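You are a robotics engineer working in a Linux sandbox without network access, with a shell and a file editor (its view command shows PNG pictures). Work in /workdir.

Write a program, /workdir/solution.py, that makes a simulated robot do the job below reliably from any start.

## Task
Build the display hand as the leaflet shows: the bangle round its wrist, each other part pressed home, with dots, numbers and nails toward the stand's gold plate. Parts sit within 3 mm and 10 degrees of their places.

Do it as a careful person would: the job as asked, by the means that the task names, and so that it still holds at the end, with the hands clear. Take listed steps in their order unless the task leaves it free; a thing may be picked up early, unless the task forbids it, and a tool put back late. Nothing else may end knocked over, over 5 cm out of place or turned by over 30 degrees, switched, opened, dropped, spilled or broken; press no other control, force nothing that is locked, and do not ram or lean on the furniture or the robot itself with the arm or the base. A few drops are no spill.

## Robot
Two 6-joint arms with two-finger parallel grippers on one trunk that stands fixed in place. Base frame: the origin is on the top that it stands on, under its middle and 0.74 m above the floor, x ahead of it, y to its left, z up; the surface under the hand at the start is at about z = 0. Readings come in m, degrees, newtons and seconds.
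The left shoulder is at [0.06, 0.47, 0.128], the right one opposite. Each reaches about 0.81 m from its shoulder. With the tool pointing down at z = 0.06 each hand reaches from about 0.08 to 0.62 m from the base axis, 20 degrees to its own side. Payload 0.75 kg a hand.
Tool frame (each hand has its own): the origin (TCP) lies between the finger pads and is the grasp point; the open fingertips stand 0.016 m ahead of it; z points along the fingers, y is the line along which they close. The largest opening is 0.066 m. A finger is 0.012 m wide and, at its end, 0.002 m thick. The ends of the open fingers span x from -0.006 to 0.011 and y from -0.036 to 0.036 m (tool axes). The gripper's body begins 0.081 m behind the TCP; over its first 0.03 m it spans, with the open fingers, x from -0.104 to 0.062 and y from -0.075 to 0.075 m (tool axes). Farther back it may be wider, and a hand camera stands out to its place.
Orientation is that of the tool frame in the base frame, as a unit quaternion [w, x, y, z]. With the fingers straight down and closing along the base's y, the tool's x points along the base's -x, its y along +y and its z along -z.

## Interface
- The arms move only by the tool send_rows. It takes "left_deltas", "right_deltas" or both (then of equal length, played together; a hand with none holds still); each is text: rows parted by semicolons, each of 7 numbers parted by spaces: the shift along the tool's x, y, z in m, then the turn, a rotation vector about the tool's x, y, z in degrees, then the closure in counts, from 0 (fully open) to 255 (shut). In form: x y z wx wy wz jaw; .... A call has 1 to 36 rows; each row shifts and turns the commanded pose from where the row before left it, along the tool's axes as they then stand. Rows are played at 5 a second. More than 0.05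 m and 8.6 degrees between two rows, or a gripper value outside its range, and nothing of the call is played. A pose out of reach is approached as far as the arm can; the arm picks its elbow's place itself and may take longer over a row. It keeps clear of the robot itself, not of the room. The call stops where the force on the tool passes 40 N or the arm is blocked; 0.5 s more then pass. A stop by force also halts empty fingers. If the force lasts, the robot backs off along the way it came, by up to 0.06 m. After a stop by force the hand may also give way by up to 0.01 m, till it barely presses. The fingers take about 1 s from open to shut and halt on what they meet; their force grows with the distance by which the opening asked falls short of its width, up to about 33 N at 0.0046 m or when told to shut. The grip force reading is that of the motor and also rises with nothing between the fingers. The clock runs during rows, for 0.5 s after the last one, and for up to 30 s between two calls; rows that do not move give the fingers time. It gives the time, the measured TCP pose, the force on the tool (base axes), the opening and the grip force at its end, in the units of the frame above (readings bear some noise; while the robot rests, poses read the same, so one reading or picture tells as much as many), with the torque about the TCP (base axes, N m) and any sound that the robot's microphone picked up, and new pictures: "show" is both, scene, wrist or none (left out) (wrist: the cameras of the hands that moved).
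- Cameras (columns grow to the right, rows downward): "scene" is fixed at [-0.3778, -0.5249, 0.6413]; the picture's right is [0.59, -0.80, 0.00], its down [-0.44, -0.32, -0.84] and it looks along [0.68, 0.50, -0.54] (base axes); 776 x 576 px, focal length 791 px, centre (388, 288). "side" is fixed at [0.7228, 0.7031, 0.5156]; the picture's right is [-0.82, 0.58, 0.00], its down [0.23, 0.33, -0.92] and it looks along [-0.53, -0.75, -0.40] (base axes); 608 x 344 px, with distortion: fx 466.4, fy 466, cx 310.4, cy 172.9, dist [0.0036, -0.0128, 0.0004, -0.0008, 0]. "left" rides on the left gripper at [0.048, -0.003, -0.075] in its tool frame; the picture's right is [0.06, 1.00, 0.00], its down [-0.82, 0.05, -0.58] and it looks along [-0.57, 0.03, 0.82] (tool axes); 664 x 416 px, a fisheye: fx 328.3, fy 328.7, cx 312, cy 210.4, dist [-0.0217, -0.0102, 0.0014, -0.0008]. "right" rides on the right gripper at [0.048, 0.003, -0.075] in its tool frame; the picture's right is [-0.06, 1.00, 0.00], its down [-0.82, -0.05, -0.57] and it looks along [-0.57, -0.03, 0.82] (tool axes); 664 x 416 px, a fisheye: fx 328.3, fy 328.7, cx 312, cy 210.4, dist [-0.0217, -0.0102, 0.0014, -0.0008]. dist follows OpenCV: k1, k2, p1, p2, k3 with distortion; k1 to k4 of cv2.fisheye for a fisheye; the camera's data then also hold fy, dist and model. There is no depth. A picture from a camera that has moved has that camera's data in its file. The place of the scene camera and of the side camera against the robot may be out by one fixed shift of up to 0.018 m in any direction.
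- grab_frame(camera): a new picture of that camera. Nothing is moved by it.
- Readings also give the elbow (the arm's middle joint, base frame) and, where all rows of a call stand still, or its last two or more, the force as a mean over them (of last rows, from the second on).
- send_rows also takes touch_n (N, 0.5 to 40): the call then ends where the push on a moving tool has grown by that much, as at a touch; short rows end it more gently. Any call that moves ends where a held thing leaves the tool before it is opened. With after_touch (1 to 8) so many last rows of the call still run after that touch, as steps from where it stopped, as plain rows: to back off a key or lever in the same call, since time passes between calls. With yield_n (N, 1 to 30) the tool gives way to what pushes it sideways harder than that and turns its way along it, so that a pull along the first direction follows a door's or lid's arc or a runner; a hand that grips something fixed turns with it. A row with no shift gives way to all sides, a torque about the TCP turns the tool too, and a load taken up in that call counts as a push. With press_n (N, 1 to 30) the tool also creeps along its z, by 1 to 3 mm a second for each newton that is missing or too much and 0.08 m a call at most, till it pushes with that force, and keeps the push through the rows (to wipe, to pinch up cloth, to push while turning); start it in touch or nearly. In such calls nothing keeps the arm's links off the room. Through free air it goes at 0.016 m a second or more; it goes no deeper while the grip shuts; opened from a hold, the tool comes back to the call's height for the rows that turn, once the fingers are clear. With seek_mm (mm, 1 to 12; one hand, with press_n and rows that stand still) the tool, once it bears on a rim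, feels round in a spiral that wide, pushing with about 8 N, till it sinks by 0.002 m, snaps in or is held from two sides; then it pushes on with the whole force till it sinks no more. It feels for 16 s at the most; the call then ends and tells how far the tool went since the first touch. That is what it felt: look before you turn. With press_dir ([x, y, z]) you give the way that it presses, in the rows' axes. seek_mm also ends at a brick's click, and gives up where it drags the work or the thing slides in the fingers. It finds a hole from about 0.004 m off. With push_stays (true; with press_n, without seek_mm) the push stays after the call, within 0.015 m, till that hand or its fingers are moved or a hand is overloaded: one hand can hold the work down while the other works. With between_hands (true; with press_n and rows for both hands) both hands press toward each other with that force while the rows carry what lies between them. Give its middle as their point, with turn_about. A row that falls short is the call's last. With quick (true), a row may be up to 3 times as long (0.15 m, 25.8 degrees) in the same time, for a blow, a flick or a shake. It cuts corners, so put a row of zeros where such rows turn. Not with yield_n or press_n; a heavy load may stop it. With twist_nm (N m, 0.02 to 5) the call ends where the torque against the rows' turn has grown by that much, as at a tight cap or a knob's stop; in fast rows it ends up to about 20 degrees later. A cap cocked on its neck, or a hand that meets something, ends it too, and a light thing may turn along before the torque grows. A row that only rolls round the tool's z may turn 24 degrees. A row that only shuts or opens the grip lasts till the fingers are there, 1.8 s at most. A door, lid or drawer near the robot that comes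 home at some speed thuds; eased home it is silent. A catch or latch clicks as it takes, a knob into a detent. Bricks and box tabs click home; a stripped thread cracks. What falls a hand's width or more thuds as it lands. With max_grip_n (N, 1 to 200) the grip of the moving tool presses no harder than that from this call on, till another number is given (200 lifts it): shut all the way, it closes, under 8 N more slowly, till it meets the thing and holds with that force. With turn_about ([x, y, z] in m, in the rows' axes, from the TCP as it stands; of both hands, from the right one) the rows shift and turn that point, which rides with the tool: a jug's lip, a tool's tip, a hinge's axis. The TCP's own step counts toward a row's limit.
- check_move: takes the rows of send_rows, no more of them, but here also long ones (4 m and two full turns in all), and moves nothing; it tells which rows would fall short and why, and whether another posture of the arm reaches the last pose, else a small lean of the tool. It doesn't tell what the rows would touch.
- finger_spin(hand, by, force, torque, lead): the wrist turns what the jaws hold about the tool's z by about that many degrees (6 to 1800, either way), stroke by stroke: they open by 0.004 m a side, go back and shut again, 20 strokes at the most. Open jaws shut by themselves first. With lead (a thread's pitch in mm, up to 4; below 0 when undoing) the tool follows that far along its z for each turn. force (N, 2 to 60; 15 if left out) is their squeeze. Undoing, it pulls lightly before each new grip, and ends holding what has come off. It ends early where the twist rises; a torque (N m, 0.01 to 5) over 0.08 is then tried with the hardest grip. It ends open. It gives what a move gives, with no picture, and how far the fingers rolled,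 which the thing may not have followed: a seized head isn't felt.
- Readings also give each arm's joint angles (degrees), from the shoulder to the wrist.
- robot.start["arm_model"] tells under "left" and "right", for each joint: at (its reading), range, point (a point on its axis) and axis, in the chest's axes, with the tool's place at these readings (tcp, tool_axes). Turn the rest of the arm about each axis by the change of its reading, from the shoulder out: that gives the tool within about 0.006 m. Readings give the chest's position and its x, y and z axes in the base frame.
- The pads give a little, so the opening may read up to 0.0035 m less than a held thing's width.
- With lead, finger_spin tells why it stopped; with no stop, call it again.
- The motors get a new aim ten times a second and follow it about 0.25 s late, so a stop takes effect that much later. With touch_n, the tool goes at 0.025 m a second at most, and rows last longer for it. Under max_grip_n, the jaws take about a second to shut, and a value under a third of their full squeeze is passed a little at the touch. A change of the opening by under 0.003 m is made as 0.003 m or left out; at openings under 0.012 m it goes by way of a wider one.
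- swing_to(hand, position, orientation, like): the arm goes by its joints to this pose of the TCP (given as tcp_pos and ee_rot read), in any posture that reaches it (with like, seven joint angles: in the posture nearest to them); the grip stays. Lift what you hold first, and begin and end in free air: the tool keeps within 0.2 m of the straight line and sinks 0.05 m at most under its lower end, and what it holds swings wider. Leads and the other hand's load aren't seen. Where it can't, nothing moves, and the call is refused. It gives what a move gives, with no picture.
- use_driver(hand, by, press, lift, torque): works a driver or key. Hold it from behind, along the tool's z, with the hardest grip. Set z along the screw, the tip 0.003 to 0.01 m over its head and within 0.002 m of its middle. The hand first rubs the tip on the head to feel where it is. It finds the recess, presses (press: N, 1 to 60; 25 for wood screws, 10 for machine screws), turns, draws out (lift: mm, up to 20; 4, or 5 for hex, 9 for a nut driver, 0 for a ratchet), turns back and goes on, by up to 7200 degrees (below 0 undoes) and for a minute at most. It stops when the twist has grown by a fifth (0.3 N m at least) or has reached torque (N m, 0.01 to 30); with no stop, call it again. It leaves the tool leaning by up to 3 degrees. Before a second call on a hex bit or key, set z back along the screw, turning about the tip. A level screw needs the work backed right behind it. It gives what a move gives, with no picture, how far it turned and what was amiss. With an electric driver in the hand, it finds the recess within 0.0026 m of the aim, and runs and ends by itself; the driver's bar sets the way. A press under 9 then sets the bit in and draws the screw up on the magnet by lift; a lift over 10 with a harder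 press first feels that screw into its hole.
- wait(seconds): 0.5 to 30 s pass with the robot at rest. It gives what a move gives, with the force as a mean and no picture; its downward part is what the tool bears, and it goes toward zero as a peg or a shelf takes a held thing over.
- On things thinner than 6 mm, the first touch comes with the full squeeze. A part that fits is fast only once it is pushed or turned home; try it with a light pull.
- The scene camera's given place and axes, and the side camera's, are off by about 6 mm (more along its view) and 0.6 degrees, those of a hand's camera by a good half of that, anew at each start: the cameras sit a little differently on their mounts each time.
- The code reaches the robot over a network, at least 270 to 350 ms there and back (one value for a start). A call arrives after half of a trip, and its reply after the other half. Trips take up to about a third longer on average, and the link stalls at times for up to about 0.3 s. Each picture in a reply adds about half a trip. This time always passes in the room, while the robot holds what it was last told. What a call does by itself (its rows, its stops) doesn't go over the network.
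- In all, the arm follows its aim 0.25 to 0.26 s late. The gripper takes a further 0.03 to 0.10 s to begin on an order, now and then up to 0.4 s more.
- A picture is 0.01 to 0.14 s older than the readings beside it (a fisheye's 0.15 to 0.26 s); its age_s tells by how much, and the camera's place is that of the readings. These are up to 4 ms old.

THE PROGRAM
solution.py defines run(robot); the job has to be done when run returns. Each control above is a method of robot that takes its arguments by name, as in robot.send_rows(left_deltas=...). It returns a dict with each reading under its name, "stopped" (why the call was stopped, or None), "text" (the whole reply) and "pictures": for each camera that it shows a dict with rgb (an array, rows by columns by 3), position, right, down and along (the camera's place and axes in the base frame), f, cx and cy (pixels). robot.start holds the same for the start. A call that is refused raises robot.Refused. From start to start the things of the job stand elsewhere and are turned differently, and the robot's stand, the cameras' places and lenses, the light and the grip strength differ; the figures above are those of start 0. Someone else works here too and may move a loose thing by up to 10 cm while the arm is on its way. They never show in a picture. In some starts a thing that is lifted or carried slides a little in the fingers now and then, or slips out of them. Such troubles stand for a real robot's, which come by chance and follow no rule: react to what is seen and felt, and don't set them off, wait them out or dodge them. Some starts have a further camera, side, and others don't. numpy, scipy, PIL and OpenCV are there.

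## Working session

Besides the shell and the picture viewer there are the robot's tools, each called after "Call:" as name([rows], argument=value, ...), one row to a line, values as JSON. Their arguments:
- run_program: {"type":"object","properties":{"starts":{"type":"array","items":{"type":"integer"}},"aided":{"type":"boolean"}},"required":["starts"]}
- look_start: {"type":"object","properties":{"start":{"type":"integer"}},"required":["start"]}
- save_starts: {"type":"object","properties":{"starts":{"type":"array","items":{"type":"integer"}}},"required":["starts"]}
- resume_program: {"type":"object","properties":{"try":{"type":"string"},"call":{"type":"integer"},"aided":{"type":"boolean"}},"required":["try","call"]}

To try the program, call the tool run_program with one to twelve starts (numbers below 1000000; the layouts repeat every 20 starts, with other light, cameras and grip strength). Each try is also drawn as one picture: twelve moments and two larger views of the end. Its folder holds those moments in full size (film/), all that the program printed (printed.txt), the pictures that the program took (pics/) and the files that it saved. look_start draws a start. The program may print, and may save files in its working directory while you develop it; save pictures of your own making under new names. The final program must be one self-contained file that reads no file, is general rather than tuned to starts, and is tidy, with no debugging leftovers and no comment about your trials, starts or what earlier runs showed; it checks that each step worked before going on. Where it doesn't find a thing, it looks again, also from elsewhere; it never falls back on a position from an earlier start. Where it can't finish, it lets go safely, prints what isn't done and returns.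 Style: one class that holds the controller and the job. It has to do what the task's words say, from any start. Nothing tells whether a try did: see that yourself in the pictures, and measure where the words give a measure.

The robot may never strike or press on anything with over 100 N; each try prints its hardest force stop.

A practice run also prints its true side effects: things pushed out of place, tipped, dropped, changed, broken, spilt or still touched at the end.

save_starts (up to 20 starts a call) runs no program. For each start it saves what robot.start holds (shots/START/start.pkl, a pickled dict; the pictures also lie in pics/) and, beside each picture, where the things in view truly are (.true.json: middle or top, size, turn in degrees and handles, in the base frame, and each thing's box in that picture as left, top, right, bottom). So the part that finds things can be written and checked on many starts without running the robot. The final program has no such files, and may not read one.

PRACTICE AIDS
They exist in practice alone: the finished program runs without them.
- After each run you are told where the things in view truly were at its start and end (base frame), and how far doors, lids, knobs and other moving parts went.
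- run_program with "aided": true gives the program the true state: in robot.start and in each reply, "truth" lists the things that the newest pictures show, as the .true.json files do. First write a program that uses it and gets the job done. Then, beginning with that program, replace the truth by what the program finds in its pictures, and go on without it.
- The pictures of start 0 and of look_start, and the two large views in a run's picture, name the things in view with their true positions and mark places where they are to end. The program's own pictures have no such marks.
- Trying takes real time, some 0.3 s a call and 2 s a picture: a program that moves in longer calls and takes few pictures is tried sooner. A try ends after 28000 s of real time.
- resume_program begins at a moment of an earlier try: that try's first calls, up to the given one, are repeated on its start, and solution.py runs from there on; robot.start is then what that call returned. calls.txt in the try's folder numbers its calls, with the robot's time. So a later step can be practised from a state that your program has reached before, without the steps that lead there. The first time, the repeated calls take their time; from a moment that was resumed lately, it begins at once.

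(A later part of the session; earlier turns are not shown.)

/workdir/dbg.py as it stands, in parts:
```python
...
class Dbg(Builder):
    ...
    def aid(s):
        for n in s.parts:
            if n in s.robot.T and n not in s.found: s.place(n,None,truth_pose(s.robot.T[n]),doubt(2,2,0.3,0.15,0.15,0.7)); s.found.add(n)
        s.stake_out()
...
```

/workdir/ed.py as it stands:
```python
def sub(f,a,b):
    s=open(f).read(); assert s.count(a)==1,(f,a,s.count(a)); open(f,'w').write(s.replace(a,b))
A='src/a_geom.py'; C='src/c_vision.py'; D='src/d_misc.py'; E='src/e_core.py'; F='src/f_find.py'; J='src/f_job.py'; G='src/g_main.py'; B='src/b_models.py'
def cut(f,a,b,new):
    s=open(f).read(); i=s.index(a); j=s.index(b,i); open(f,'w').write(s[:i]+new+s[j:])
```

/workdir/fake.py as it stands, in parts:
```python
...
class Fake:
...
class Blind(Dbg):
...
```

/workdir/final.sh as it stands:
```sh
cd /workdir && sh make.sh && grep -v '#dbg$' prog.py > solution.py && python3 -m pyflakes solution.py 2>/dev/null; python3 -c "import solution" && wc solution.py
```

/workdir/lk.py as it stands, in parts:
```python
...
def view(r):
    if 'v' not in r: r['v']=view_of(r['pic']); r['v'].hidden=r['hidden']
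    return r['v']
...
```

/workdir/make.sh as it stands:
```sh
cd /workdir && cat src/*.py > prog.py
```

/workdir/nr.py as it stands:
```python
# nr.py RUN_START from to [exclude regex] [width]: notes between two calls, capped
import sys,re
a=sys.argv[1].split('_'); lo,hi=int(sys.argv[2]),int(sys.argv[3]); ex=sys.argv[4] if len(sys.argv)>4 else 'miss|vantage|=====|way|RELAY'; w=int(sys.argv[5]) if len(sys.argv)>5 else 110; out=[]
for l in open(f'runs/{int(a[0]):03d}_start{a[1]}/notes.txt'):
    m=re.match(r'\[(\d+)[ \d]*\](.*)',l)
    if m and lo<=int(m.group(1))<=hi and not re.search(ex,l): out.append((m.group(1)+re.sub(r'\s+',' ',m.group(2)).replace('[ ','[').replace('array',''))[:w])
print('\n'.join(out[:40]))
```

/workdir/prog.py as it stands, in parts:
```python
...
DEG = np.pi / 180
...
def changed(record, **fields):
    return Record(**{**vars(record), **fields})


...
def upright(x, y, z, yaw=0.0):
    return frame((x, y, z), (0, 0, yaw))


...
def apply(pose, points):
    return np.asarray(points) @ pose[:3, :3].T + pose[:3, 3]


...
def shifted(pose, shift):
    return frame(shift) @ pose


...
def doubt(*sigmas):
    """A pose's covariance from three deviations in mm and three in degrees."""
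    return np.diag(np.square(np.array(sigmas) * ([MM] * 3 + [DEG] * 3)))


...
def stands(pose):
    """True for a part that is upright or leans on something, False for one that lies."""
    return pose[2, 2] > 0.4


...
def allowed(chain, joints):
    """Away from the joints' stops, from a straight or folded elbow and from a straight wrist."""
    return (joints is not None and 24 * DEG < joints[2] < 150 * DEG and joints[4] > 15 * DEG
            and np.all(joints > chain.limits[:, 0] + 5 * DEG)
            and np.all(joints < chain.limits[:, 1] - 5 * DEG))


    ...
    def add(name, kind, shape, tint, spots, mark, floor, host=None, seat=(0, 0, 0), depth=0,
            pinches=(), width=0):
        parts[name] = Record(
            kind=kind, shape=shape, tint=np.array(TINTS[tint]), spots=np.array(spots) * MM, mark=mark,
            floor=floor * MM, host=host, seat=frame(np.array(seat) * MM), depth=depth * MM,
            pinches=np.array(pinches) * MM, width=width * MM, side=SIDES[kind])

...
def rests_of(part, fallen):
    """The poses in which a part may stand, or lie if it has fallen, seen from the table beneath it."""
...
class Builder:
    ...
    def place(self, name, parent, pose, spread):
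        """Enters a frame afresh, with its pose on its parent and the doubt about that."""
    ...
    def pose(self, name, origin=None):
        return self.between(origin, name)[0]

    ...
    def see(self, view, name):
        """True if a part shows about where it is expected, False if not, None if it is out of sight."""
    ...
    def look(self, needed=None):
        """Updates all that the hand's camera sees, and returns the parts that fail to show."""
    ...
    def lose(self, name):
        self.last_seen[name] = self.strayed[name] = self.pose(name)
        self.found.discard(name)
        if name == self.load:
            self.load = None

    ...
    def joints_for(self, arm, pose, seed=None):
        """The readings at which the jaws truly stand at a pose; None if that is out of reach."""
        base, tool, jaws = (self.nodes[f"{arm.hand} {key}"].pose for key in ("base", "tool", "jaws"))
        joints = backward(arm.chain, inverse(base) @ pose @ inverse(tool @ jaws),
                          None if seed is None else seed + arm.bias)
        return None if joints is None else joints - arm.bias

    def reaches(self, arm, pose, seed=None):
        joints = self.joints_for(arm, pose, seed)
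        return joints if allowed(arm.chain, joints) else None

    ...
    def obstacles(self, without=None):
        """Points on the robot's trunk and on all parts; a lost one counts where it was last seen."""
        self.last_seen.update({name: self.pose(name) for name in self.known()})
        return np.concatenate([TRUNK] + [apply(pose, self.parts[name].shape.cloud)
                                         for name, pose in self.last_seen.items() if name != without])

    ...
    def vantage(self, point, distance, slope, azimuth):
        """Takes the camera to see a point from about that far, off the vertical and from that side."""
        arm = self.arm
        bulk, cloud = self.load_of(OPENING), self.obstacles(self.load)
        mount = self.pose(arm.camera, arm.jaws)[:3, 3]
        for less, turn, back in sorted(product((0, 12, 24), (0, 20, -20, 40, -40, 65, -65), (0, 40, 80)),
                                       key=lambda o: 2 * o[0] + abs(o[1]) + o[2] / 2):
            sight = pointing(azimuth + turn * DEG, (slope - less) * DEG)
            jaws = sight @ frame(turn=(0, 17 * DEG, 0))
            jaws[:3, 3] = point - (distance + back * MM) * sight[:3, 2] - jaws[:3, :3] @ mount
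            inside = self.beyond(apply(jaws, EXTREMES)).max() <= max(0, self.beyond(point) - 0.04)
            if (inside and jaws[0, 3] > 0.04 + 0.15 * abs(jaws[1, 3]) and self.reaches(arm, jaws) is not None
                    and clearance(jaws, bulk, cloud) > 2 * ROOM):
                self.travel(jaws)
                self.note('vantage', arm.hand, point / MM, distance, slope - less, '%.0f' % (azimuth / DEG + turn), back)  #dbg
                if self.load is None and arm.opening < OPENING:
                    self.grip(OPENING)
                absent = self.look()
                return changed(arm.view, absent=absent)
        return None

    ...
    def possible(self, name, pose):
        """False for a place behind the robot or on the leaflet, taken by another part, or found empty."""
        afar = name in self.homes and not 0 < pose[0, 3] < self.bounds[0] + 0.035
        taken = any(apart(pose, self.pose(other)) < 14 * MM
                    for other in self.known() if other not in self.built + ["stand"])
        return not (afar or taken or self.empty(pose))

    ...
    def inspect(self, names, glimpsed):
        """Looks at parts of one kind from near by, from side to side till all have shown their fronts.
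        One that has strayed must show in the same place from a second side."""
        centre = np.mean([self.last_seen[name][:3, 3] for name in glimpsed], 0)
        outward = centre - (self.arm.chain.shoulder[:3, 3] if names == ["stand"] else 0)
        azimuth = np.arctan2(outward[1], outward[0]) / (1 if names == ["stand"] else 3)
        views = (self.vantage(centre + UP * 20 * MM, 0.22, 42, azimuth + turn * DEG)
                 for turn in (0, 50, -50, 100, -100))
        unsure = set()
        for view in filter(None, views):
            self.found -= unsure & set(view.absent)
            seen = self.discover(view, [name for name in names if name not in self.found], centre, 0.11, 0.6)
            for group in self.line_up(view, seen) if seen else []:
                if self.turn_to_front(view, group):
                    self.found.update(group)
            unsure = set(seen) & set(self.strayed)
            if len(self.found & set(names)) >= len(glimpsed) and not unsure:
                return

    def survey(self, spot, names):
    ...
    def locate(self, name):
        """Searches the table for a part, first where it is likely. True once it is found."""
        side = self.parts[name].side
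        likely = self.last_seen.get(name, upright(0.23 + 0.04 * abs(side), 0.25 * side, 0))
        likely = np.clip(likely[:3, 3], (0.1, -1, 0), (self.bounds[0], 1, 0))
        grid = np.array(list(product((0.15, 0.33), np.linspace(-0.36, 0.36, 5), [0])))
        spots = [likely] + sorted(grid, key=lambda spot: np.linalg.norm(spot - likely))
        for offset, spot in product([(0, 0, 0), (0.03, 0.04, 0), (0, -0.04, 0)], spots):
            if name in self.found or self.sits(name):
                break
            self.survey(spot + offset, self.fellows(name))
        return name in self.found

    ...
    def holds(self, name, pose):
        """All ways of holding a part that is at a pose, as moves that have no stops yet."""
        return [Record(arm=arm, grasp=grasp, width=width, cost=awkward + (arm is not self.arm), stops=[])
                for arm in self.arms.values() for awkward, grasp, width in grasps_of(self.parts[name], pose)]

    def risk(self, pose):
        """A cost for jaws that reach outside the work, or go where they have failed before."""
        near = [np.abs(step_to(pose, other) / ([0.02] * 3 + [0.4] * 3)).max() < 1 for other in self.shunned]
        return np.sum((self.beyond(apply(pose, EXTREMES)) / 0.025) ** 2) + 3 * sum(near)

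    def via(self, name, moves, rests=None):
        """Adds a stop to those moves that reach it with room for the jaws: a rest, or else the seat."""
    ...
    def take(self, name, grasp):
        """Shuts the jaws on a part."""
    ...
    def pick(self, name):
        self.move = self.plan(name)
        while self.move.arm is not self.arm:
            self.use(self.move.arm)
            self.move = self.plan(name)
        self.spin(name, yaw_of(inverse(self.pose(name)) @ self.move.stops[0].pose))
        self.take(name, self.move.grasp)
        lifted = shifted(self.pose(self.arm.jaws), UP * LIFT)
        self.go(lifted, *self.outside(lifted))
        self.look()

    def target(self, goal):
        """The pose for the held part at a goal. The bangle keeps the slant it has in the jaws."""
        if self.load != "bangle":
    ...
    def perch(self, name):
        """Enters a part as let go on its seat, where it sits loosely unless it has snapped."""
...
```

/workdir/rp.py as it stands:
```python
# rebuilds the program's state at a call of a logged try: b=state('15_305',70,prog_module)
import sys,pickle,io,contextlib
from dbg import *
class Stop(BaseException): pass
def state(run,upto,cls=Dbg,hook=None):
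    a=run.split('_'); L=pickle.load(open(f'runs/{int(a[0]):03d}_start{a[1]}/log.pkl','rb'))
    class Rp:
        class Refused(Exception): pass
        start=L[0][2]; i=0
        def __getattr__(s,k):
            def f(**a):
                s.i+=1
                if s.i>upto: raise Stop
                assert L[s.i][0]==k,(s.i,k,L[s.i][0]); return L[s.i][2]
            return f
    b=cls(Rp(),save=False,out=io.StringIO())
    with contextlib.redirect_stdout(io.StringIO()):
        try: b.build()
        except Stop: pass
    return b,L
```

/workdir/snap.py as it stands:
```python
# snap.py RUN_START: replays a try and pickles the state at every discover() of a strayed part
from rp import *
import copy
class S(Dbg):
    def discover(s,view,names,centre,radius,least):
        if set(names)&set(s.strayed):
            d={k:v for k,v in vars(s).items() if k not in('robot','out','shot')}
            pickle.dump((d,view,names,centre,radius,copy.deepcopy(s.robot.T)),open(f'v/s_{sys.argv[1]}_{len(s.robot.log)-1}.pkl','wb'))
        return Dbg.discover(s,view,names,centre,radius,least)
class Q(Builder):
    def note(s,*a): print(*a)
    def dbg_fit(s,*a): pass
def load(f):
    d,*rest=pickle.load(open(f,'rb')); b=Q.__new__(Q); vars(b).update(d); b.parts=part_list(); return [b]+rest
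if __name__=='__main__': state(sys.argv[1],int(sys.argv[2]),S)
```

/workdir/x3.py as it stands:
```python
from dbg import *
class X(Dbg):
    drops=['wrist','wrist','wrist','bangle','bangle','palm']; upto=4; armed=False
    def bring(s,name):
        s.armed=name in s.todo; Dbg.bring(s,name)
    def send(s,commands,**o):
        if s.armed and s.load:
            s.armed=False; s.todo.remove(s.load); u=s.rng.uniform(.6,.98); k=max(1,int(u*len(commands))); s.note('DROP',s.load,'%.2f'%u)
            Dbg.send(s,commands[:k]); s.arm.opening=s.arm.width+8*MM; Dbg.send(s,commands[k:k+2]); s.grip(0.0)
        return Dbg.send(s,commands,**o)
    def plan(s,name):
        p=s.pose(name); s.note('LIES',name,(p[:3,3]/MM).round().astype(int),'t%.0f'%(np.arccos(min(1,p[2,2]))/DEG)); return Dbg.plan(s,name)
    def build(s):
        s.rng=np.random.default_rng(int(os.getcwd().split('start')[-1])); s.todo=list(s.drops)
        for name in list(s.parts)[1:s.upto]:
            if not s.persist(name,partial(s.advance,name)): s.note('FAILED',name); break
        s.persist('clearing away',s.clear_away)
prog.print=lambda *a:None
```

View /workdir/v/m.png

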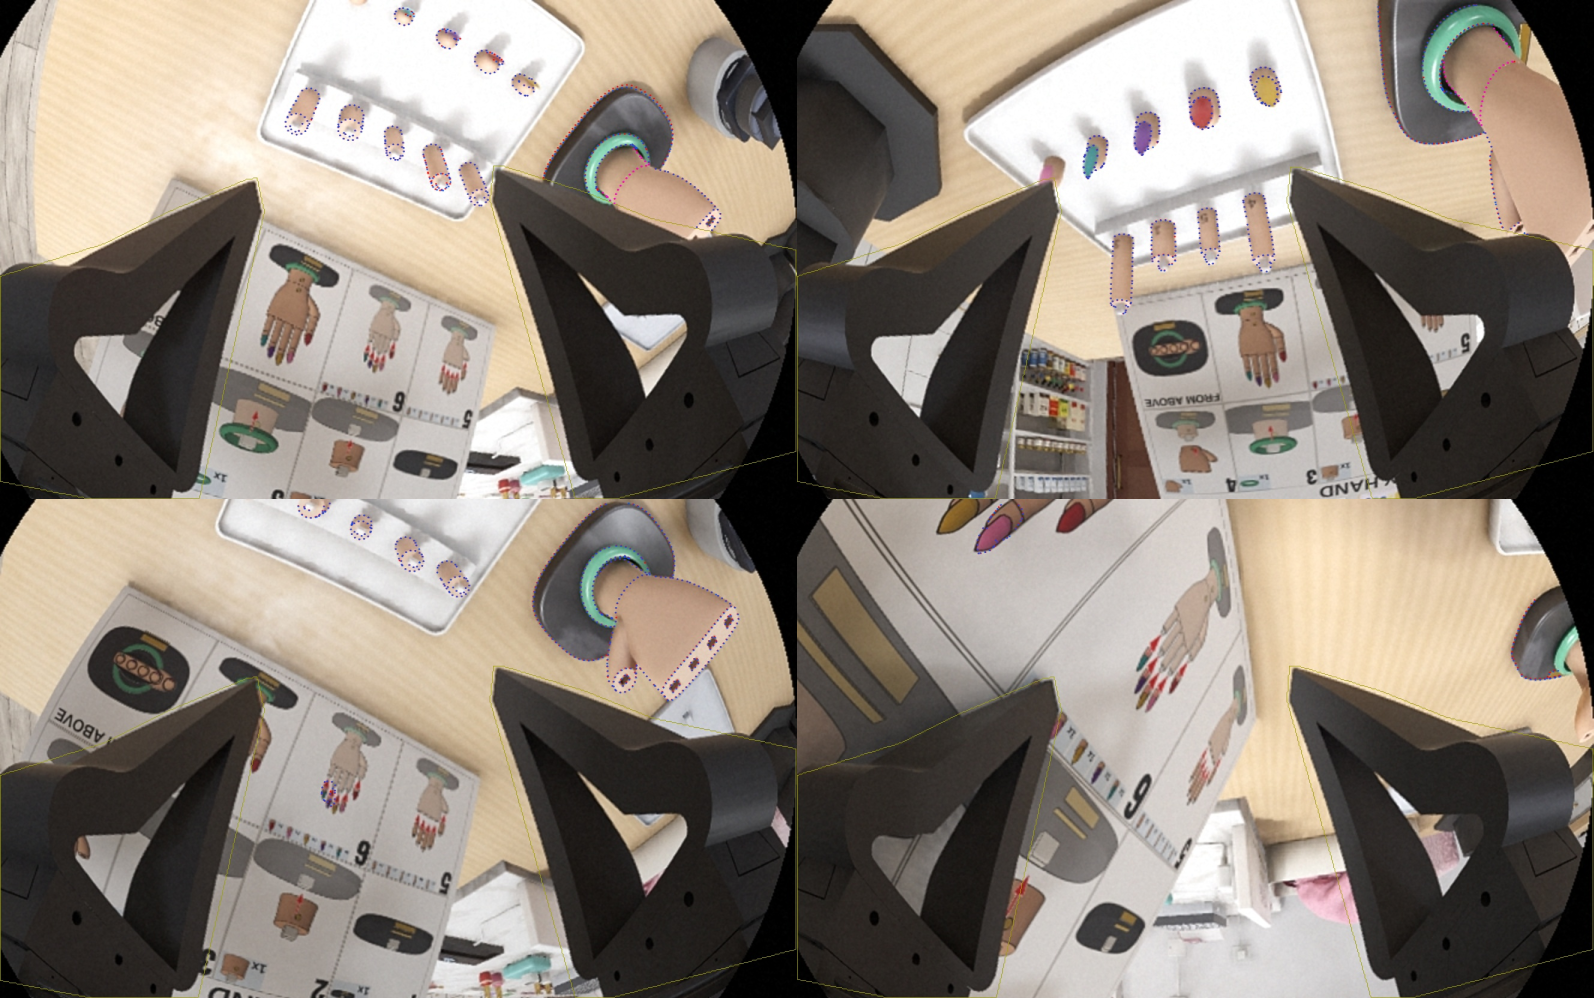

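```bash
cd /workdir && awk '/===== bangle 0/,/===== clear/' runs/033_start809/notes.txt | grep -v -E 'miss|push|look|way|vantage|scores|held|marks|  at' | tr -s ' ' | cut -c1-190 | head -50;  awk '/===== palm 4/,/===== clear/' runs/033_start809/notes.txt | grep -E 'vantage|scores|pal 0' | tr -s ' ' | cut -c1-100 | head -24
```

```text
[68 131] ===== bangle 0
[78 152] gripped 6.8 want 8.7 F [0. 0.1 2.1] [ 0.1 -0.5 0.5 0.3 0. 0.1]
[79 155] TROUBLE bangle it slipped out of the jaws
[79 155] ===== bangle 1
[103 199] gripped 6.5 want 8.7 F [ 1.7 -0.4 2.7] [ 0.2 -0.6 1. -0.2 0.1 0.3]
[128 244] sunk [ 0. 1. 1.6 0.7 -0.5 0.3] F [ 0. -1.3 2.2]
[131 247] seated bangle [ 1.2 0. -0. -1.2 -0.4 -0.1] False
[131 247] bangle at [ 1.2 0. -0. -1.2 -0.4 -0.1]
[131 247] ===== palm 0
[141 270] gripped 23.2 want 24.0 F [ 1. -1.2 3.2] [ 0.2 0.1 -0. -0.4 0.6 0. ]
[144 275] TROUBLE palm it slipped out of the jaws
[144 275] ===== palm 1
[158 316] plan RELAY [13.1 13.1 13.2 13.4]
[158 316] plan palm cost 12.40 risk 2.3 0.0 left TO [284.4 363.8 20.4] up 0.50 at [-61.6 9.6 43.7] z [ 0.6 -0.8 0. ] y [0.8 0.5 0.3] q [ 21.9 26.8 99.4 -12.5 99.9 111.4]
[168 356] gripped 22.1 want 23.0 F [ 0.8 -0.6 0.9] [-1.1 1.4 0. -0.6 -0.6 -0.6]
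[185 387] down [ 1.9 -5.8 -0.3 1. -1.6 0.4] F [ 2.3 1.6 12.1]
[192 399] ===== palm 2
[195 410] ! thud F [ 3. -1.4 2.6] w 34.2
[204 438] plan RELAY [9.3 9.2 9.3 9.5]
[204 438] plan palm cost 8.54 risk 0.0 0.0 left TO [284.4 363.8 20.4] up 0.50 at [-61.6 9.6 43.7] z [ 0.6 -0.8 0. ] y [0.8 0.5 0.3] q [ 21.8 26.9 99.4 -12.5 100. 111.3]
[214 471] gripped 21.4 want 23.0 F [0.2 0.2 0.9] [ 0.2 -0.4 -0.3 0. 0.7 0.5]
[216 473] shifted palm 0.17 -> 0.85 [-15. 0.9 -15.3 -2.1 20.8 6.8]
[231 501] down [ 0.5 -5.7 -0.2 0.6 -0.4 0.7] F [1.3 1.2 6.9]
[238 516] ===== palm 3
[259 581] gripped 23.2 want 24.0 F [ 0.9 -0.5 4.7] [-0.2 -0.4 0.6 0.1 -0.2 0.1]
[262 586] TROUBLE palm it slipped out of the jaws
[262 586] ===== palm 4
[285 675] TROUBLE palm no grasp reaches both the part and its seat
[285 675] ===== palm 5
[296 736] TROUBLE palm no grasp reaches both the part and its seat
[296 736] ===== palm 6
[429 1460] shifted bangle 0.69 -> 0.82 [-1.1 0.9 0.4 2.6 -0.4 0. ]
[494 1806] TROUBLE palm LookupError('it is nowhere to be seen')
[268 597] vantage left [313.7 280.5 0. ] 0.34 22 -28 0
[270 599] scores ['pal'] [[]]
[272 614] vantage left [330. 360. 0.] 0.34 22 -17 0
[273 614] scores ['pal'] [[47]]
[275 625] vantage left [330. 180. 0.] 0.34 22 -38 0
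[276 625] scores ['pal'] [[]]
[278 652] vantage left [150. 360. 0.] 0.34 22 -50 0
[279 652] scores ['pal'] [[87, 47, 49]]
[279] look pal 0.88/111/0.1
[281 666] vantage left [179. 375.9 43.7] 0.22 42 22 0
[282 666] scores ['pal'] [[92, 46, 56, 50]]
[282] look pal 0.93/113/0.0
[284 675] vantage left [179. 375.9 43.7] 0.22 42 72 0
[285] look pal 0.89/122/1.2
[285 675] scores [] []
[289 714] vantage left [178.1 375. 0. ] 0.34 22 -24 0
[290 714] scores ['pal'] [[88, 46]]
[290] look pal 0.89/114/0.1
[292 727] vantage left [179. 374.4 43.1] 0.22 42 21 0
[293 727] scores ['pal'] [[90, 53, 49]]
[293] look pal 0.90/113/0.0
[295 736] vantage left [179. 374.4 43.1] 0.22 42 71 0
[296] look pal 0.89/123/1.3
[296 736] scores [] []
```

View /workdir/runs/033_start809/film.png

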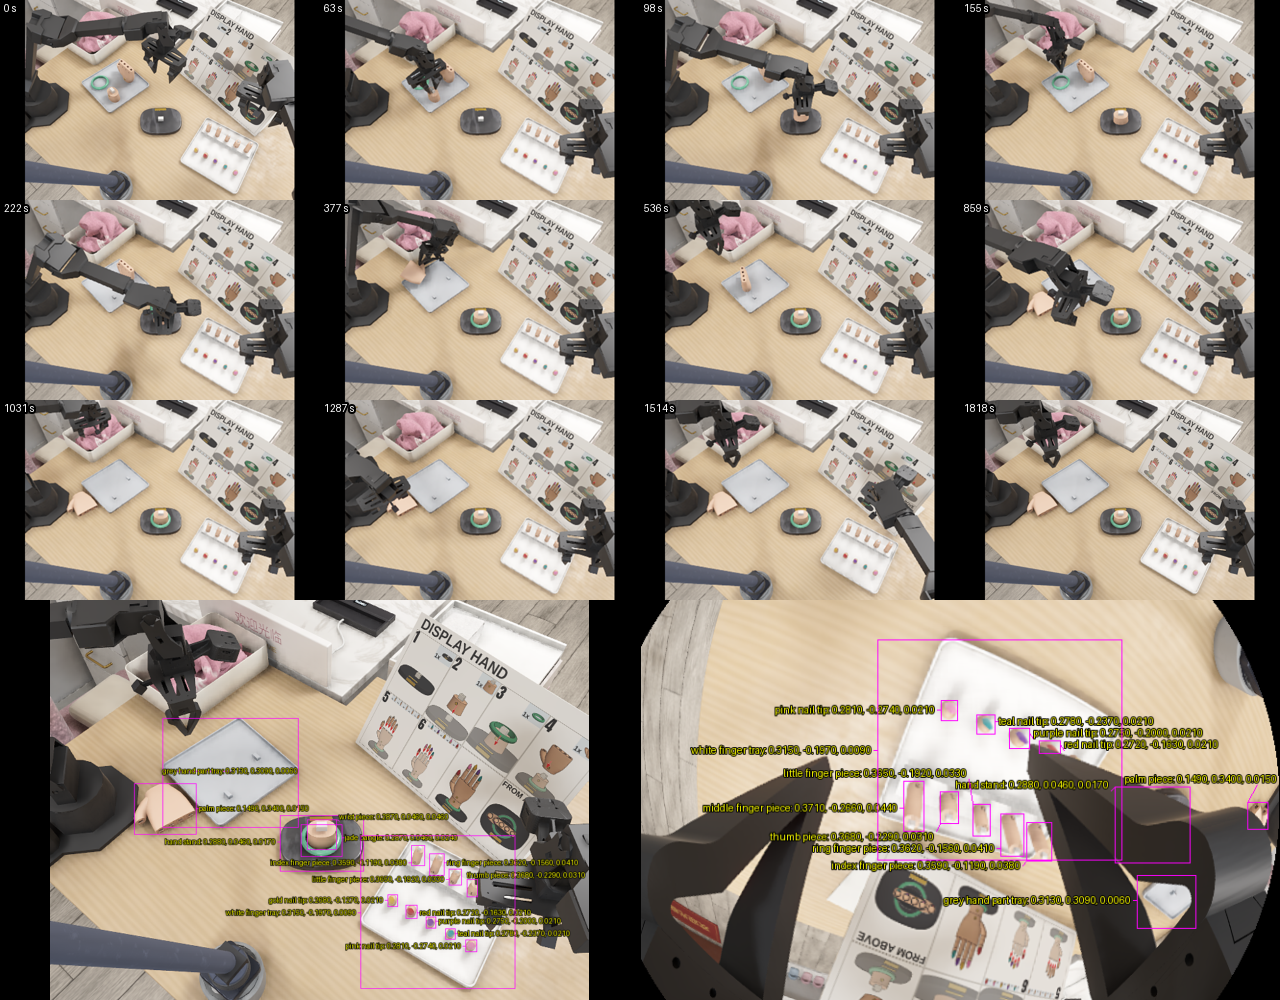

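```bash
cd /workdir && cat snap3.py | cut -c1-200; cmp prog.py prog033.py; timeout 560 python3 snap3.py 33_809 300 2>&1 | tail -3; ls v/p_33*; python3 - <<'EOF'
import cv2,numpy as np
ims=[cv2.resize(cv2.imread(f'runs/033_start809/o{n}.jpg'),None,fx=.6,fy=.6,interpolation=cv2.INTER_AREA) for n in (279,282)]
cv2.imwrite('v/m.png',np.hstack(ims))
EOF
```

```text
# snap3.py RUN_START upto : like snap.py for x3 runs
from snap import *
import x3
os.getcwd=lambda:'start'+sys.argv[1].split('_')[1]
class S3(x3.X):
    discover=S.discover
    def plan(s,name):
        if name in s.strayed: pickle.dump(({k:v for k,v in vars(s).items() if k not in('robot','out','shot')},),open(f'v/p_{sys.argv[1]}_{len(s.robot.log)-1}.pkl','wb'))
        return x3.X.plan(s,name)
state(sys.argv[1],int(sys.argv[2]),S3)
    assert L[s.i][0]==k,(s.i,k,L[s.i][0]); return L[s.i][2]
           ^^^^^^^^^^^^
AssertionError: (37, 'send_rows', 'swing_to')ls: cannot access 'v/p_33*': No such file or directory
```

View /workdir/v/m.png

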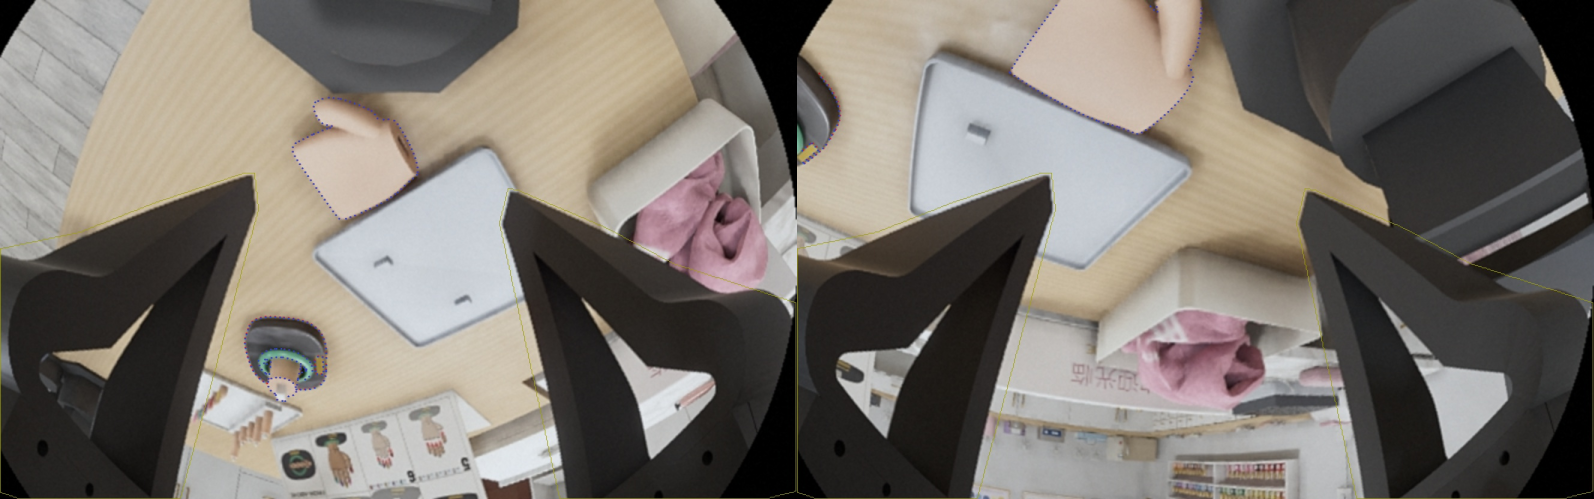

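```bash
cd /workdir && cat > snap4.py <<'EOF'
from snap import *
class S4(S):
    def plan(s,name):
        if name in s.strayed: pickle.dump(({k:v for k,v in vars(s).items() if k not in('robot','out','shot')},),open(f'v/p_{sys.argv[1]}_{len(s.robot.log)-1}.pkl','wb'))
        return S.plan(s,name)
state(sys.argv[1],int(sys.argv[2]),S4)
EOF
(timeout 560 python3 snap4.py 33_809 290 2>&1 | tail -3); ls v/p_33* | tr '\n' ' '; cat > t74.py <<'EOF'
from snap import *
s,=load('v/p_33_809_285.pkl'); here=s.pose('palm'); print(here[:3,3]/MM,here[:3,:3].T*100,s.bounds/MM); a=s.arms['left']; print(a.chain.shoulder[:3,3]/MM,a.chain.limits/DEG)
for h in s.holds('palm',here):
    if h.arm is a:
        j=here@h.grasp; q=s.joints_for(a,j); print(j[:3,3]/MM,'z',j[:3,2],'x',j[:3,0],None if q is None else (q/DEG).round(),allowed(a.chain,q),'%.0f'%s.risk(j),len(s.via('palm',[h],[here])))
EOF
python3 t74.py | tr -s ' '
```

```text
v/p_33_809_158.pkl v/p_33_809_204.pkl v/p_33_809_250.pkl v/p_33_809_285.pkl v/p_33_809_93.pkl [178.1 375. 21.4] [[ 95.3 -30.4 1.5]
 [ -4.7 -9.8 99.4]
 [-30. -94.8 -10.7]] [454. 457. 350.]
[ 60.1 470. 128. ] [[-175. 175.]
 [-104. 70.]
 [ 2. 178.]
 [-175. 175.]
 [-105. 126.]
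 [-175. 175.]]
[104.4 346.4 21.7] z [ 0.8 0.3 -0.6] x [0.2 0.8 0.6] [120. 9. 149. -34. 75. 31.] True 0 0
[104.5 347.3 22.6] z [ 0.7 0.2 -0.6] x [0.2 0.8 0.6] [121. 4. 153. -35. 72. 31.] False 0 0
[104.7 348.1 23.2] z [ 0.7 0.2 -0.7] x [0.3 0.8 0.5] [123. -1. 155. -36. 69. 32.] False 0 0
[105.1 349.6 24.3] z [ 0.7 0. -0.8] x [0.4 0.8 0.4] [124. -10. 160. -38. 65. 32.] False 0 0
[105.9 351.4 25.3] z [ 0.6 -0.1 -0.8] x [0.5 0.8 0.3] [126. -22. 166. -40. 62. 31.] False 0 0
[108.1 354.8 26.3] z [ 0.4 -0.4 -0.8] x [ 0.7 0.7 -0. ] [124. -54. 176. -40. 59. 17.] False 0 0
[105. 349.1 24. ] z [ 0.8 0.3 -0.6] x [-0.1 -0.8 -0.6] [ 120. 9. 149. -33. 76. -149.] True 0 0
[105.3 350. 24.5] z [ 0.7 0.3 -0.6] x [-0.2 -0.8 -0.6] [ 121. 5. 152. -34. 73. -149.] False 0 0
[108. 354.6 26.3] z [ 0.6 -0.1 -0.8] x [-0.5 -0.8 -0.3] [ 126. -25. 167. -40. 62. -151.] False 0 0
[110.8 357.7 26.1] z [ 0.4 -0.4 -0.8] x [-0.7 -0.7 0. ] [ 120. -59. 176. -38. 60. -170.] False 0 0
[103.9 346.8 21.2] z [ 0.8 0.3 -0.5] x [0.1 0.8 0.6] [124. 12. 150. -35. 75. 39.] True 0 0
[103.9 347.8 22. ] z [ 0.8 0.2 -0.6] x [0.2 0.8 0.5] [126. 7. 153. -37. 72. 40.] False 0 0
[104. 348.7 22.6] z [ 0.8 0.1 -0.6] x [0.3 0.8 0.5] [128. 2. 156. -38. 70. 41.] False 0 0
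[104.4 350.3 23.6] z [ 0.7 -0. -0.7] x [0.4 0.8 0.4] [131. -6. 161. -41. 66. 42.] False 0 0
[105.1 352.1 24.5] z [ 0.6 -0.2 -0.7] x [0.5 0.8 0.2] [135. -17. 167. -43. 64. 43.] False 0 0
[107.3 355.5 25.5] z [ 0.4 -0.4 -0.8] x [ 0.7 0.7 -0. ] [147. -48. 178. -44. 68. 41.] False 0 0
[104.3 349.7 23.3] z [ 0.8 0.3 -0.5] x [-0.1 -0.8 -0.6] [ 124. 12. 150. -34. 77. -141.] True 0 0
[104.5 350.6 23.8] z [ 0.8 0.2 -0.6] x [-0.2 -0.8 -0.6] [ 125. 7. 153. -35. 74. -141.] False 0 0
[107.1 355.4 25.5] z [ 0.6 -0.2 -0.7] x [-0.5 -0.8 -0.2] [ 135. -20. 168. -42. 64. -138.] False 0 0
[110.1 358.4 25.4] z [ 0.4 -0.4 -0.8] x [-0.7 -0.7 0. ] [ 147. -53. 178. -42. 71. -142.] False 0 0
[108.6 354.2 24. ] z [ 0.7 0.2 -0.7] x [0.7 0. 0.7] [121. -5. 158. -36. 68. -25.] False 0 0
[109.4 354.2 24.9] z [ 0.6 0.2 -0.8] x [0.8 0. 0.6] [116. -11. 158. -34. 65. -31.] False 0 0
[110.2 354.2 25.7] z [ 0.5 0.1 -0.8] x [0.8 0.1 0.5] [111. -16. 159. -32. 63. -38.] False 0 0
[111.7 354.3 26.8] z [ 0.4 0.1 -0.9] x [0.9 0.1 0.4] [101. -22. 159. -27. 60. -52.] False 0 0
[113.6 354.5 27.8] z [ 0.2 0.1 -1. ] x [1. 0.1 0.2] [ 87. -27. 159. -18. 57. -72.] False 0 0
[117.7 354.9 28.8] z [-0.1 0.1 -1. ] x [ 1. 0.1 -0.1] [ 59. -25. 156. 3. 58. -112.] False 0 0
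[111.2 354.3 26.5] z [ 0.7 0.2 -0.7] x [-0.7 -0. -0.7] [121. -5. 157. -36. 69. 155.] False 0 0
[112.1 354.3 27. ] z [ 0.6 0.2 -0.8] x [-0.8 -0. -0.6] [117. -10. 158. -35. 67. 150.] False 0 0
[117.5 354.9 28.7] z [ 0.2 0.1 -1. ] x [-1. -0.1 -0.2] [ 84. -27. 159. -18. 57. 105.] False 0 0
[121.6 355.5 28.3] z [-0.1 0.1 -1. ] x [-1. -0.1 0.1] [ 56. -23. 156. 3. 58. 65.] False 0 0
```

```bash
cd /workdir && cat > t75.py <<'EOF'
import glob,re,pickle,numpy as np,os
np.set_printoptions(precision=0,suppress=True)
for d in sorted(glob.glob('runs/*')):
    if not os.path.exists(d+'/notes.txt') or not os.path.exists(d+'/log.pkl'): continue
    T=open(d+'/notes.txt').read()
    if 'DROP' in T or 'slipped out' not in T: continue
    L=pickle.load(open(d+'/log.pkl','rb'))
    for m in re.finditer(r'\[(\d+) \d+\] TROUBLE (.*) it slipped out',T):
        i=int(m.group(1)); k,a,r=L[i]; h='left' if 'left_deltas' in a or a.get('hand')=='left' else 'right'
        v=re.findall(r'vantage \w+ \[(.*?)\] 0.22',T[m.end():].split('] plan')[0])
        print(d[5:],m.group(2),i,k,len(a.get(h+'_deltas','').split(';')),(r['stopped'] or '')[:18],r.get('heard'),'tcp',np.array(r[h+'_tcp_pos'])*1000,'found',v[-1] if v else None)
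EOF
python3 t75.py | tr -s ' '
```

```text
019_start404 wrist 33 send_rows 6 stopped in row 5 ( None tcp [285. 265. 91.] found 283.4 266.2 24. 
027_start605 wrist 36 send_rows 26 stopped in row 22 None tcp [255. 30. 114.] found 349.9 -308.5 44.8
027_start607 palm 122 send_rows 6 stopped in row 6 ( None tcp [336. 252. 119.] found 346.5 252.3 23.3
032_start813 wrist 32 send_rows 6 stopped in row 6 ( None tcp [182. 190. 93.] found 182.6 193.1 24. 
032_start814 palm 129 send_rows 30 stopped in row 7 ( None tcp [336. 194. 137.] found 380.9 207.8 51.3
032_start814 palm 229 send_rows 4 stopped in row 4 ( None tcp [287. 272. 63.] found 289.7 352.5 53.5
033_start809 bangle 79 send_rows 6 stopped in row 5 ( None tcp [313. 383. 50.] found 287. 360.8 25.6
033_start809 palm 144 send_rows 36 stopped in row 5 ( None tcp [373. 294. 148.] found 323.7 308.6 49.1
033_start809 palm 262 send_rows 29 stopped in row 9 ( None tcp [314. 288. 139.] found 484.4 -205.6 43.8
```

```bash
cd /workdir && cat t60.py | cut -c1-250; cat fake.py | cut -c1-200 | head -50; python3 - <<'EOF'
import json,glob,numpy as np
for k in range(20):
    for f in glob.glob(f'shots/{k}/pics/*.true.json')+glob.glob(f'shots/{k}/*.true.json'):
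        T=json.load(open(f)); T=T if isinstance(T,list) else T.get('things',T)
        t=[t for t in T if 'leaflet' in t['name']]
        if t:
            if k==0: print(t[0])
            print(k,t[0]['centre'][:2],t[0]['yaw'],end='; '); break
EOF
```

```text
from fake import *
name=sys.argv[2]; sys.argv=sys.argv[:2]
for n in eval(sys.argv[1]):
    rb=Fake(n); b=rb.b=Blind(rb); b.aid(); rng=np.random.default_rng(n); b.arm=b.arms['left' if b.parts[name].side>0 else 'right']
    for k in list(b.parts)[1:list(b.parts).index(name)]: b.snapped=True; b.perch(k); b.built.append(k)
    p=b.pose(name); rs=[r for r in rests_of(b.parts[name],True) if not stands(r)]; cl=b.obstacles(name); out=[]
    for _ in range(2):
        while True:
            u=rng.uniform(); c=u*p[:2,3]+(1-u)*b.pose('stand')[:2,3]+rng.normal(size=2)*.03
            q=shifted(rs[rng.integers(len(rs))],(*c,0))
            if cdist(cl[:,:2],apply(q,b.parts[name].shape.cloud)[:,:2]).min()>0.003: break
        b.place(name,None,q,doubt(1,1,1,1,1,1)); b.strayed[name]=p; t=time.time()
        try: m=b.plan(name); out.append('%s%s %.0f z%.2f x%+.0f'%(m.arm.hand[0],'U' if m.stops[1].pose[2,2]>.4 else 'L',m.cost,m.grasp[2,2],np.sign(m.grasp[2,0])))
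        except RuntimeError: out.append('NONE %s %.0f n%d'%(q[:2,3]/MM,yaw_of(q)/DEG,len(b.via(name,b.holds(name,q),[q]))))
        out[-1]+=' %.0fs'%(time.time()-t)
    print(n,*out,sep=' | ',flush=True)
# kinematic stand-in for the robot: checks planning and rows without the simulator
import sys,pickle,json,glob,time
from dbg import *
class Fake:
    class Refused(Exception): pass
    def __init__(s,n):
        s.start=pickle.load(open(f'/workdir/shots/{n}/start.pkl','rb')); s.t=0; s.n=n; s.tamped=False; s.ch={h:chain_of(s.start,h) for h in('left','right')}
        s.q={h:s.ch[h].rest.copy() for h in s.ch}; s.qc={h:s.q[h].copy() for h in s.ch}; s.w={h:0.066 for h in s.ch}; s.calls=0
        T={}
        for f in glob.glob(f'/workdir/shots/{n}/pics/*.true.json'):
            for t in json.load(open(f))['things']: T[t['name']]=t
        s.start['truth']=list(T.values())
    def reply(s):
        r=dict(time=s.t,stopped=None,text=''); s.calls+=1
        for h in s.ch:
            T=s.ch[h].shoulder@forward(s.ch[h],s.q[h])[0]
            r.update({h+'_tcp_pos':T[:3,3].round(4),h+'_ee_rot':np.roll(Rotation.from_matrix(T[:3,:3]).as_quat(),1).round(3),h+'_joint angles':np.insert(s.q[h]/DEG,2,0).round(1),h+'_width':s.w[h],h+'_
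        return r
    def follow(s,h): s.q[h]=np.clip(s.q[h],s.qc[h]-LAG_RISING*1.1,s.qc[h]-LAG_FALLING*1.1)
    def swing_to(s,hand,position,orientation,like):
        s.qc[hand]=np.array(like)[JOINTS]*DEG; s.follow(hand); s.t+=1.5; return s.reply()
    def send_rows(s,**k):
        for h in s.ch:
            for row in k.get(h+'_deltas','').split(';') if h+'_deltas' in k else []:
                v=np.array(row.split(),float); assert np.linalg.norm(v[:3])<=0.05 and np.linalg.norm(v[3:6])<=8.6
                s.qc[h]=backward(s.ch[h],moved(forward(s.ch[h],s.qc[h])[0],v[:6]*[1,1,1,DEG,DEG,DEG]),s.qc[h]); s.follow(h); s.t+=0.2
                s.w[h]=max(0.066*(1-v[6]/255),s.b.move.width if v[6]==255 else 0)
        s.t+=0.9; return s.reply()
FALL=os.environ.get('FALL','').split(',')
class Blind(Dbg):
    tamped=False
    def dbg_truth(s,*a): pass
    def look(s,*needed):
        s.arm.view=view_of(s.robot.start['pictures'][s.arm.hand]); return []
    def advance(s,name,attempt):
        s.now=name
        if name=='thumb' and not attempt: s.use(s.arms['right'])
        if name=='wrist' and not attempt: s.use(s.arms['left'])
        if name in FALL and not attempt:
            p=s.pose(name); rs=[r for r in rests_of(s.parts[name],True) if not stands(r)]; rng=np.random.default_rng(s.robot.robot.n)
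            cl=s.obstacles(name)
            while True:
                q=shifted(rs[rng.integers(len(rs))],(rng.uniform(.14,.38),rng.uniform(-.3,.3),0))
                if np.linalg.norm(cl[:,:2]-apply(q,(0,0,.025))[:2],axis=1).min()>0.05: break
            s.place(name,None,q,doubt(1,1,1,1,1,1)); s.strayed[name]=p; print('fell',name,q[:3,3].round(2),'%.0f'%(np.arctan2(q[1,2],q[0,2])/DEG))
        return Builder.advance(s,name,attempt)
    def locate(s,name):
        if name not in s.found:
            p=s.last_seen[name]; s.place(name,None,upright(*p[:2,3],0.002,yaw_of(p)) if p[2,2]>.4 else s.move.stops[1].pose,doubt(1,1,1,1,1,1)); s.found.add(name)
        return True
2 [0.485, -0.222] -87.0; 4 [0.594, -0.191] -92.0; 7 [0.539, -0.213] -90.0; 9 [0.587, -0.081] -102.0; 10 [0.539, -0.158] -93.0; 12 [0.525, -0.175] -92.0; 14 [0.529, -0.212] -82.0; 16 [0.541, -0.074] -85.0; 18 [0.538, -0.114] -88.0; 19 [0.49, -0.225] -92.0; 
```

```bash
cd /workdir && python3 - <<'EOF'
from ed import *
sub(F,'''                absent = self.look()
                return changed(arm.view, absent=absent)
''','''                self.look()
                return arm.view
''')
sub(F,'''        afar = name in self.homes and not 0 < pose[0, 3] < self.bounds[0] + 0.035
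''','''        afar = not 0 < pose[0, 3] < self.bounds[0] + (0.035 if name in self.homes else 0.1)
''')
sub(F,'''        One that has strayed must show in the same place from a second side."""''','''        One that has strayed, or may be a picture on the leaflet, must show from a second side too."""''')
sub(F,'''            self.found -= unsure & set(view.absent)
''','''            self.found -= {name for name in unsure if not self.see(view, name)}
''')
sub(F,'''            unsure = set(seen) & set(self.strayed)
            if len(self.found & set(names)) >= len(glimpsed) and not unsure:
                return
''','''            unsure = {name for name in self.found & set(seen)
                      if name in self.strayed or self.pose(name)[0, 3] > self.bounds[0]}
            if len(self.found & set(names)) >= len(glimpsed) and not unsure:
                return
        self.found -= unsure - set(self.strayed)
''')
sub(F,'''        """Searches the table for a part, first where it is likely. True once it is found."""
        side = self.parts[name].side
        likely = self.last_seen.get(name, upright(0.23 + 0.04 * abs(side), 0.25 * side, 0))
        likely = np.clip(likely[:3, 3], (0.1, -1, 0), (self.bounds[0], 1, 0))
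''','''        """Searches the table for a part, first where it was or its like are. True once it is found."""
        part = self.parts[name]
        hints = [name] if name in self.homes else [
            other for other in self.last_seen if self.parts[other].kind == part.kind]
        likely = np.median([self.last_seen[other][:3, 3] for other in hints]
                           or [(0.23 + 0.04 * abs(part.side), 0.25 * part.side, 0)], 0)
        likely = np.clip(likely, (0.1, -1, 0), (self.bounds[0], 1, 0))
''')
sub(J,'''        self.take(name, self.move.grasp)
        lifted =''','''        try:
            self.take(name, self.move.grasp)
        except RuntimeError:
            if not self.arm.anchored:  # after a knock its place has to be seen anew
                self.lose(name)
            raise
        lifted =''')
EOF
sh make.sh; cat > t77.py <<'EOF'
from snap import *
import prog
def allowed(chain, joints):
    return (joints is not None and 24 * DEG < joints[2] < 163 * DEG and joints[4] > 15 * DEG and np.all(joints > chain.limits[:, 0] + 5 * DEG) and np.all(joints < chain.limits[:, 1] - 5 * DEG))
prog.allowed=allowed
s,=load('v/p_33_809_285.pkl'); m=s.plan('palm'); j=m.stops[0].pose@m.grasp; print(s.reaches(m.arm,j)/DEG)
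EOF
time python3 t77.py
```

```text
plan RELAY [17.5 17.5 17.5 17.6]
plan palm cost 16.79 risk 0.0 0.0 left TO [284.4 363.8  20.4] up 0.50 at [-61.8   8.9  45.6] z [ 0.6 -0.8 -0.1] y [0.8 0.5 0.3] q [ 36.2  24.5 101.1 -22.6  92.8  88.1]
[124.5  -9.9 160.3 -38.2  65.1  31.5]
real	0m13.585s
user	0m14.121s
sys	0m0.102s
```

```bash
cd /workdir && cat > t76.py <<'EOF'
from fake import *
import prog
name=sys.argv[2]; sys.argv=sys.argv[:2]
for n in eval(sys.argv[1]):
    rb=Fake(n); b=rb.b=Blind(rb); b.out=open('/dev/null','w'); b.aid(); rng=np.random.default_rng(n); a=b.arm=b.arms['left']
    for k in list(b.parts)[1:list(b.parts).index(name)]: b.snapped=True; b.perch(k); b.built.append(k)
    part=b.parts[name]; p=b.pose(name); rs=[r for r in rests_of(part,True) if not stands(r)]; cl=b.obstacles(name); out=[]
    bas=[t for t in rb.start['truth'] if 'basket' in t['name']]
    for _ in range(40):
        while True:
            u=rng.uniform()**3; c=(1-u)*p[:2,3]+u*b.pose('stand')[:2,3]+rng.normal(size=2)*.055
            q=rs[rng.integers(len(rs))]; q=shifted(q,np.r_[c,0]-apply(q,part.shape.cloud.mean(0))*(1,1,0)); pts=apply(q,part.shape.cloud)[:,:2]
            if cdist(cl[:,:2],pts).min()>0.003 and cdist([(.06,.47)],pts).min()>.1 and not (bas and pts[:,1].max()>bas[0]['centre'][1]-.075): break
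        b.place(name,None,q,doubt(1,1,1,1,1,1)); b.strayed[name]=p; b.found.add(name)
        H=b.holds(name,q); ok=b.via(name,H,[q])
        if ok: out.append('.' if ok[0].cost<12 else ':')
        else:
            re=[h for h in H if b.reaches(h.arm,q@h.grasp) is not None]
            out.append('R' if not re else 'B' if min(b.risk(q@h.grasp) for h in re)>=25 else 'C')
    print(n,''.join(out),flush=True)
EOF
(python3 t76.py 'range(0,10)' palm > v/f1.txt & python3 t76.py 'range(10,20)' palm > v/f2.txt; wait); cat v/f1.txt v/f2.txt | cut -d' ' -f2 | fold -w1 | sort | uniq -c | tr '\n' ' '
```

```text
    777 .      19 :       3 B       1 C 
```

```bash
cd /workdir && python3 nr.py 33_809 238 270 'miss' 150 | cut -c1-170; python3 - <<'EOF'
import pickle,numpy as np
np.set_printoptions(precision=0,suppress=True)
L=pickle.load(open('runs/033_start809/log.pkl','rb'))
for i in list(range(184,197))+list(range(258,269)):
    k,a,r=L[i]
    if 'left_tcp_pos' in r: print(i,k[:5],'%.0f'%r['time'],np.array(r['left_tcp_pos'])*1000,'w%.0f'%(r['left_width']*1000),np.array(r['left_wrist_force']),(r['stopped'] or '')[:100],r.get('heard') or '')
EOF
```

```text
238 ===== palm 3
242 vantage left [301.5 319.3 0. ] 0.34 22 -24 0
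244 look sta 0.98/46/0.3 ban 0.65/33/0.4
244 scores ['pal'] [[95, 46]]
244 look pal 0.95/205/0.0
246 vantage left [287.1 327.1 23.2] 0.22 42 16 0
247 look sta 0.91/64/0.5
247 scores ['pal'] [[91]]
247 look pal 0.92/257/0.0
249 vantage left [287.1 327.1 23.2] 0.22 42 66 0
250 look pal 0.76/237/0.6
250 scores [] []
250 plan palm cost 0.82 risk 0.0 0.0 left at [-2. 0. 85.] z [-0. 0. -1.] y [-0. -1. 0.] q [61.5 28.2 66. -1.7 88.7 14.8]
253 look pal 0.72/356/1.1
258 at [-0.4 -0.4 -0.2 0.1 -0.2 0.1] q [31.7 -9.7 128.6 -1.2 63.5 86.5]
259 gripped 23.2 want 24.0 F [0.9 -0.5 4.7] [-0.2 -0.4 0.6 0.1 -0.2 0.1]
261 look pal 0.72/422/0.7
262 ! stopped in row 9 (left hand): the held thing left the tool; the commanded pose is now the None F [-2.2 2.4 -1.6] w 0.0
262 TROUBLE palm it slipped out of the jaws
262 ===== palm 4
268 vantage left [313.7 280.5 0. ] 0.34 22 -28 0
270 look sta 0.98/46/0.1 ban 0.57/31/0.4
270 scores ['pal'] [[]]
184 send_ 385 [344. 404.  53.] w22 [ 1.  4. 12.]  
185 send_ 387 [344. 405.  50.] w22 [ 2.  2. 12.]  
186 send_ 388 [345. 391.  61.] w22 [-6.  3.  0.]  
187 send_ 390 [346. 382.  65.] w22 [-6.  3.  1.]  
188 send_ 391 [347. 374.  69.] w22 [-6.  4.  9.]  
189 send_ 393 [348. 366.  72.] w22 [-1.  4. 15.]  
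190 send_ 394 [347. 353.  65.] w23 [-3.  3.  8.]  
191 send_ 396 [348. 352.  61.] w34 [-2.  2.  2.]  
192 send_ 399 [376. 400.  88.] w34 [-0. -1. -5.]  
193 send_ 400 [378. 399.  91.] w34 [ 2. -1. -5.]  
194 send_ 403 [378. 402. 111.] w34 [ 1. -0. -4.]  
195 send_ 410 [228. 369. 248.] w34 [ 3. -1.  3.]  thud
196 swing 411 [228. 369. 248.] w34 [ 4. -2.  3.]  
258 send_ 580 [285. 335.  89.] w35 [0. 0. 4.]  
259 send_ 581 [285. 335.  89.] w23 [ 1. -0.  5.]  
260 send_ 583 [284. 337. 117.] w23 [ 1. -0. -5.]  
262 send_ 586 [314. 288. 139.] w0 [-2.  2. -2.] stopped in row 9 (left hand): the held thing left the tool; the commanded pose is now the measured o 
263 send_ 588 [314. 288. 139.] w8 [ 2. -1.  1.]  
264 send_ 590 [314. 288. 176.] w8 [ 0.  1. -4.]  
265 send_ 591 [314. 289. 196.] w8 [ 0. -1. -4.]  
266 swing 592 [315. 289. 196.] w8 [ 2. -0.  1.]  
267 send_ 596 [250. 328. 248.] w8 [ 4. -3.  2.]  
268 swing 597 [250. 328. 248.] w8 [ 4. -4.  1.]  
```

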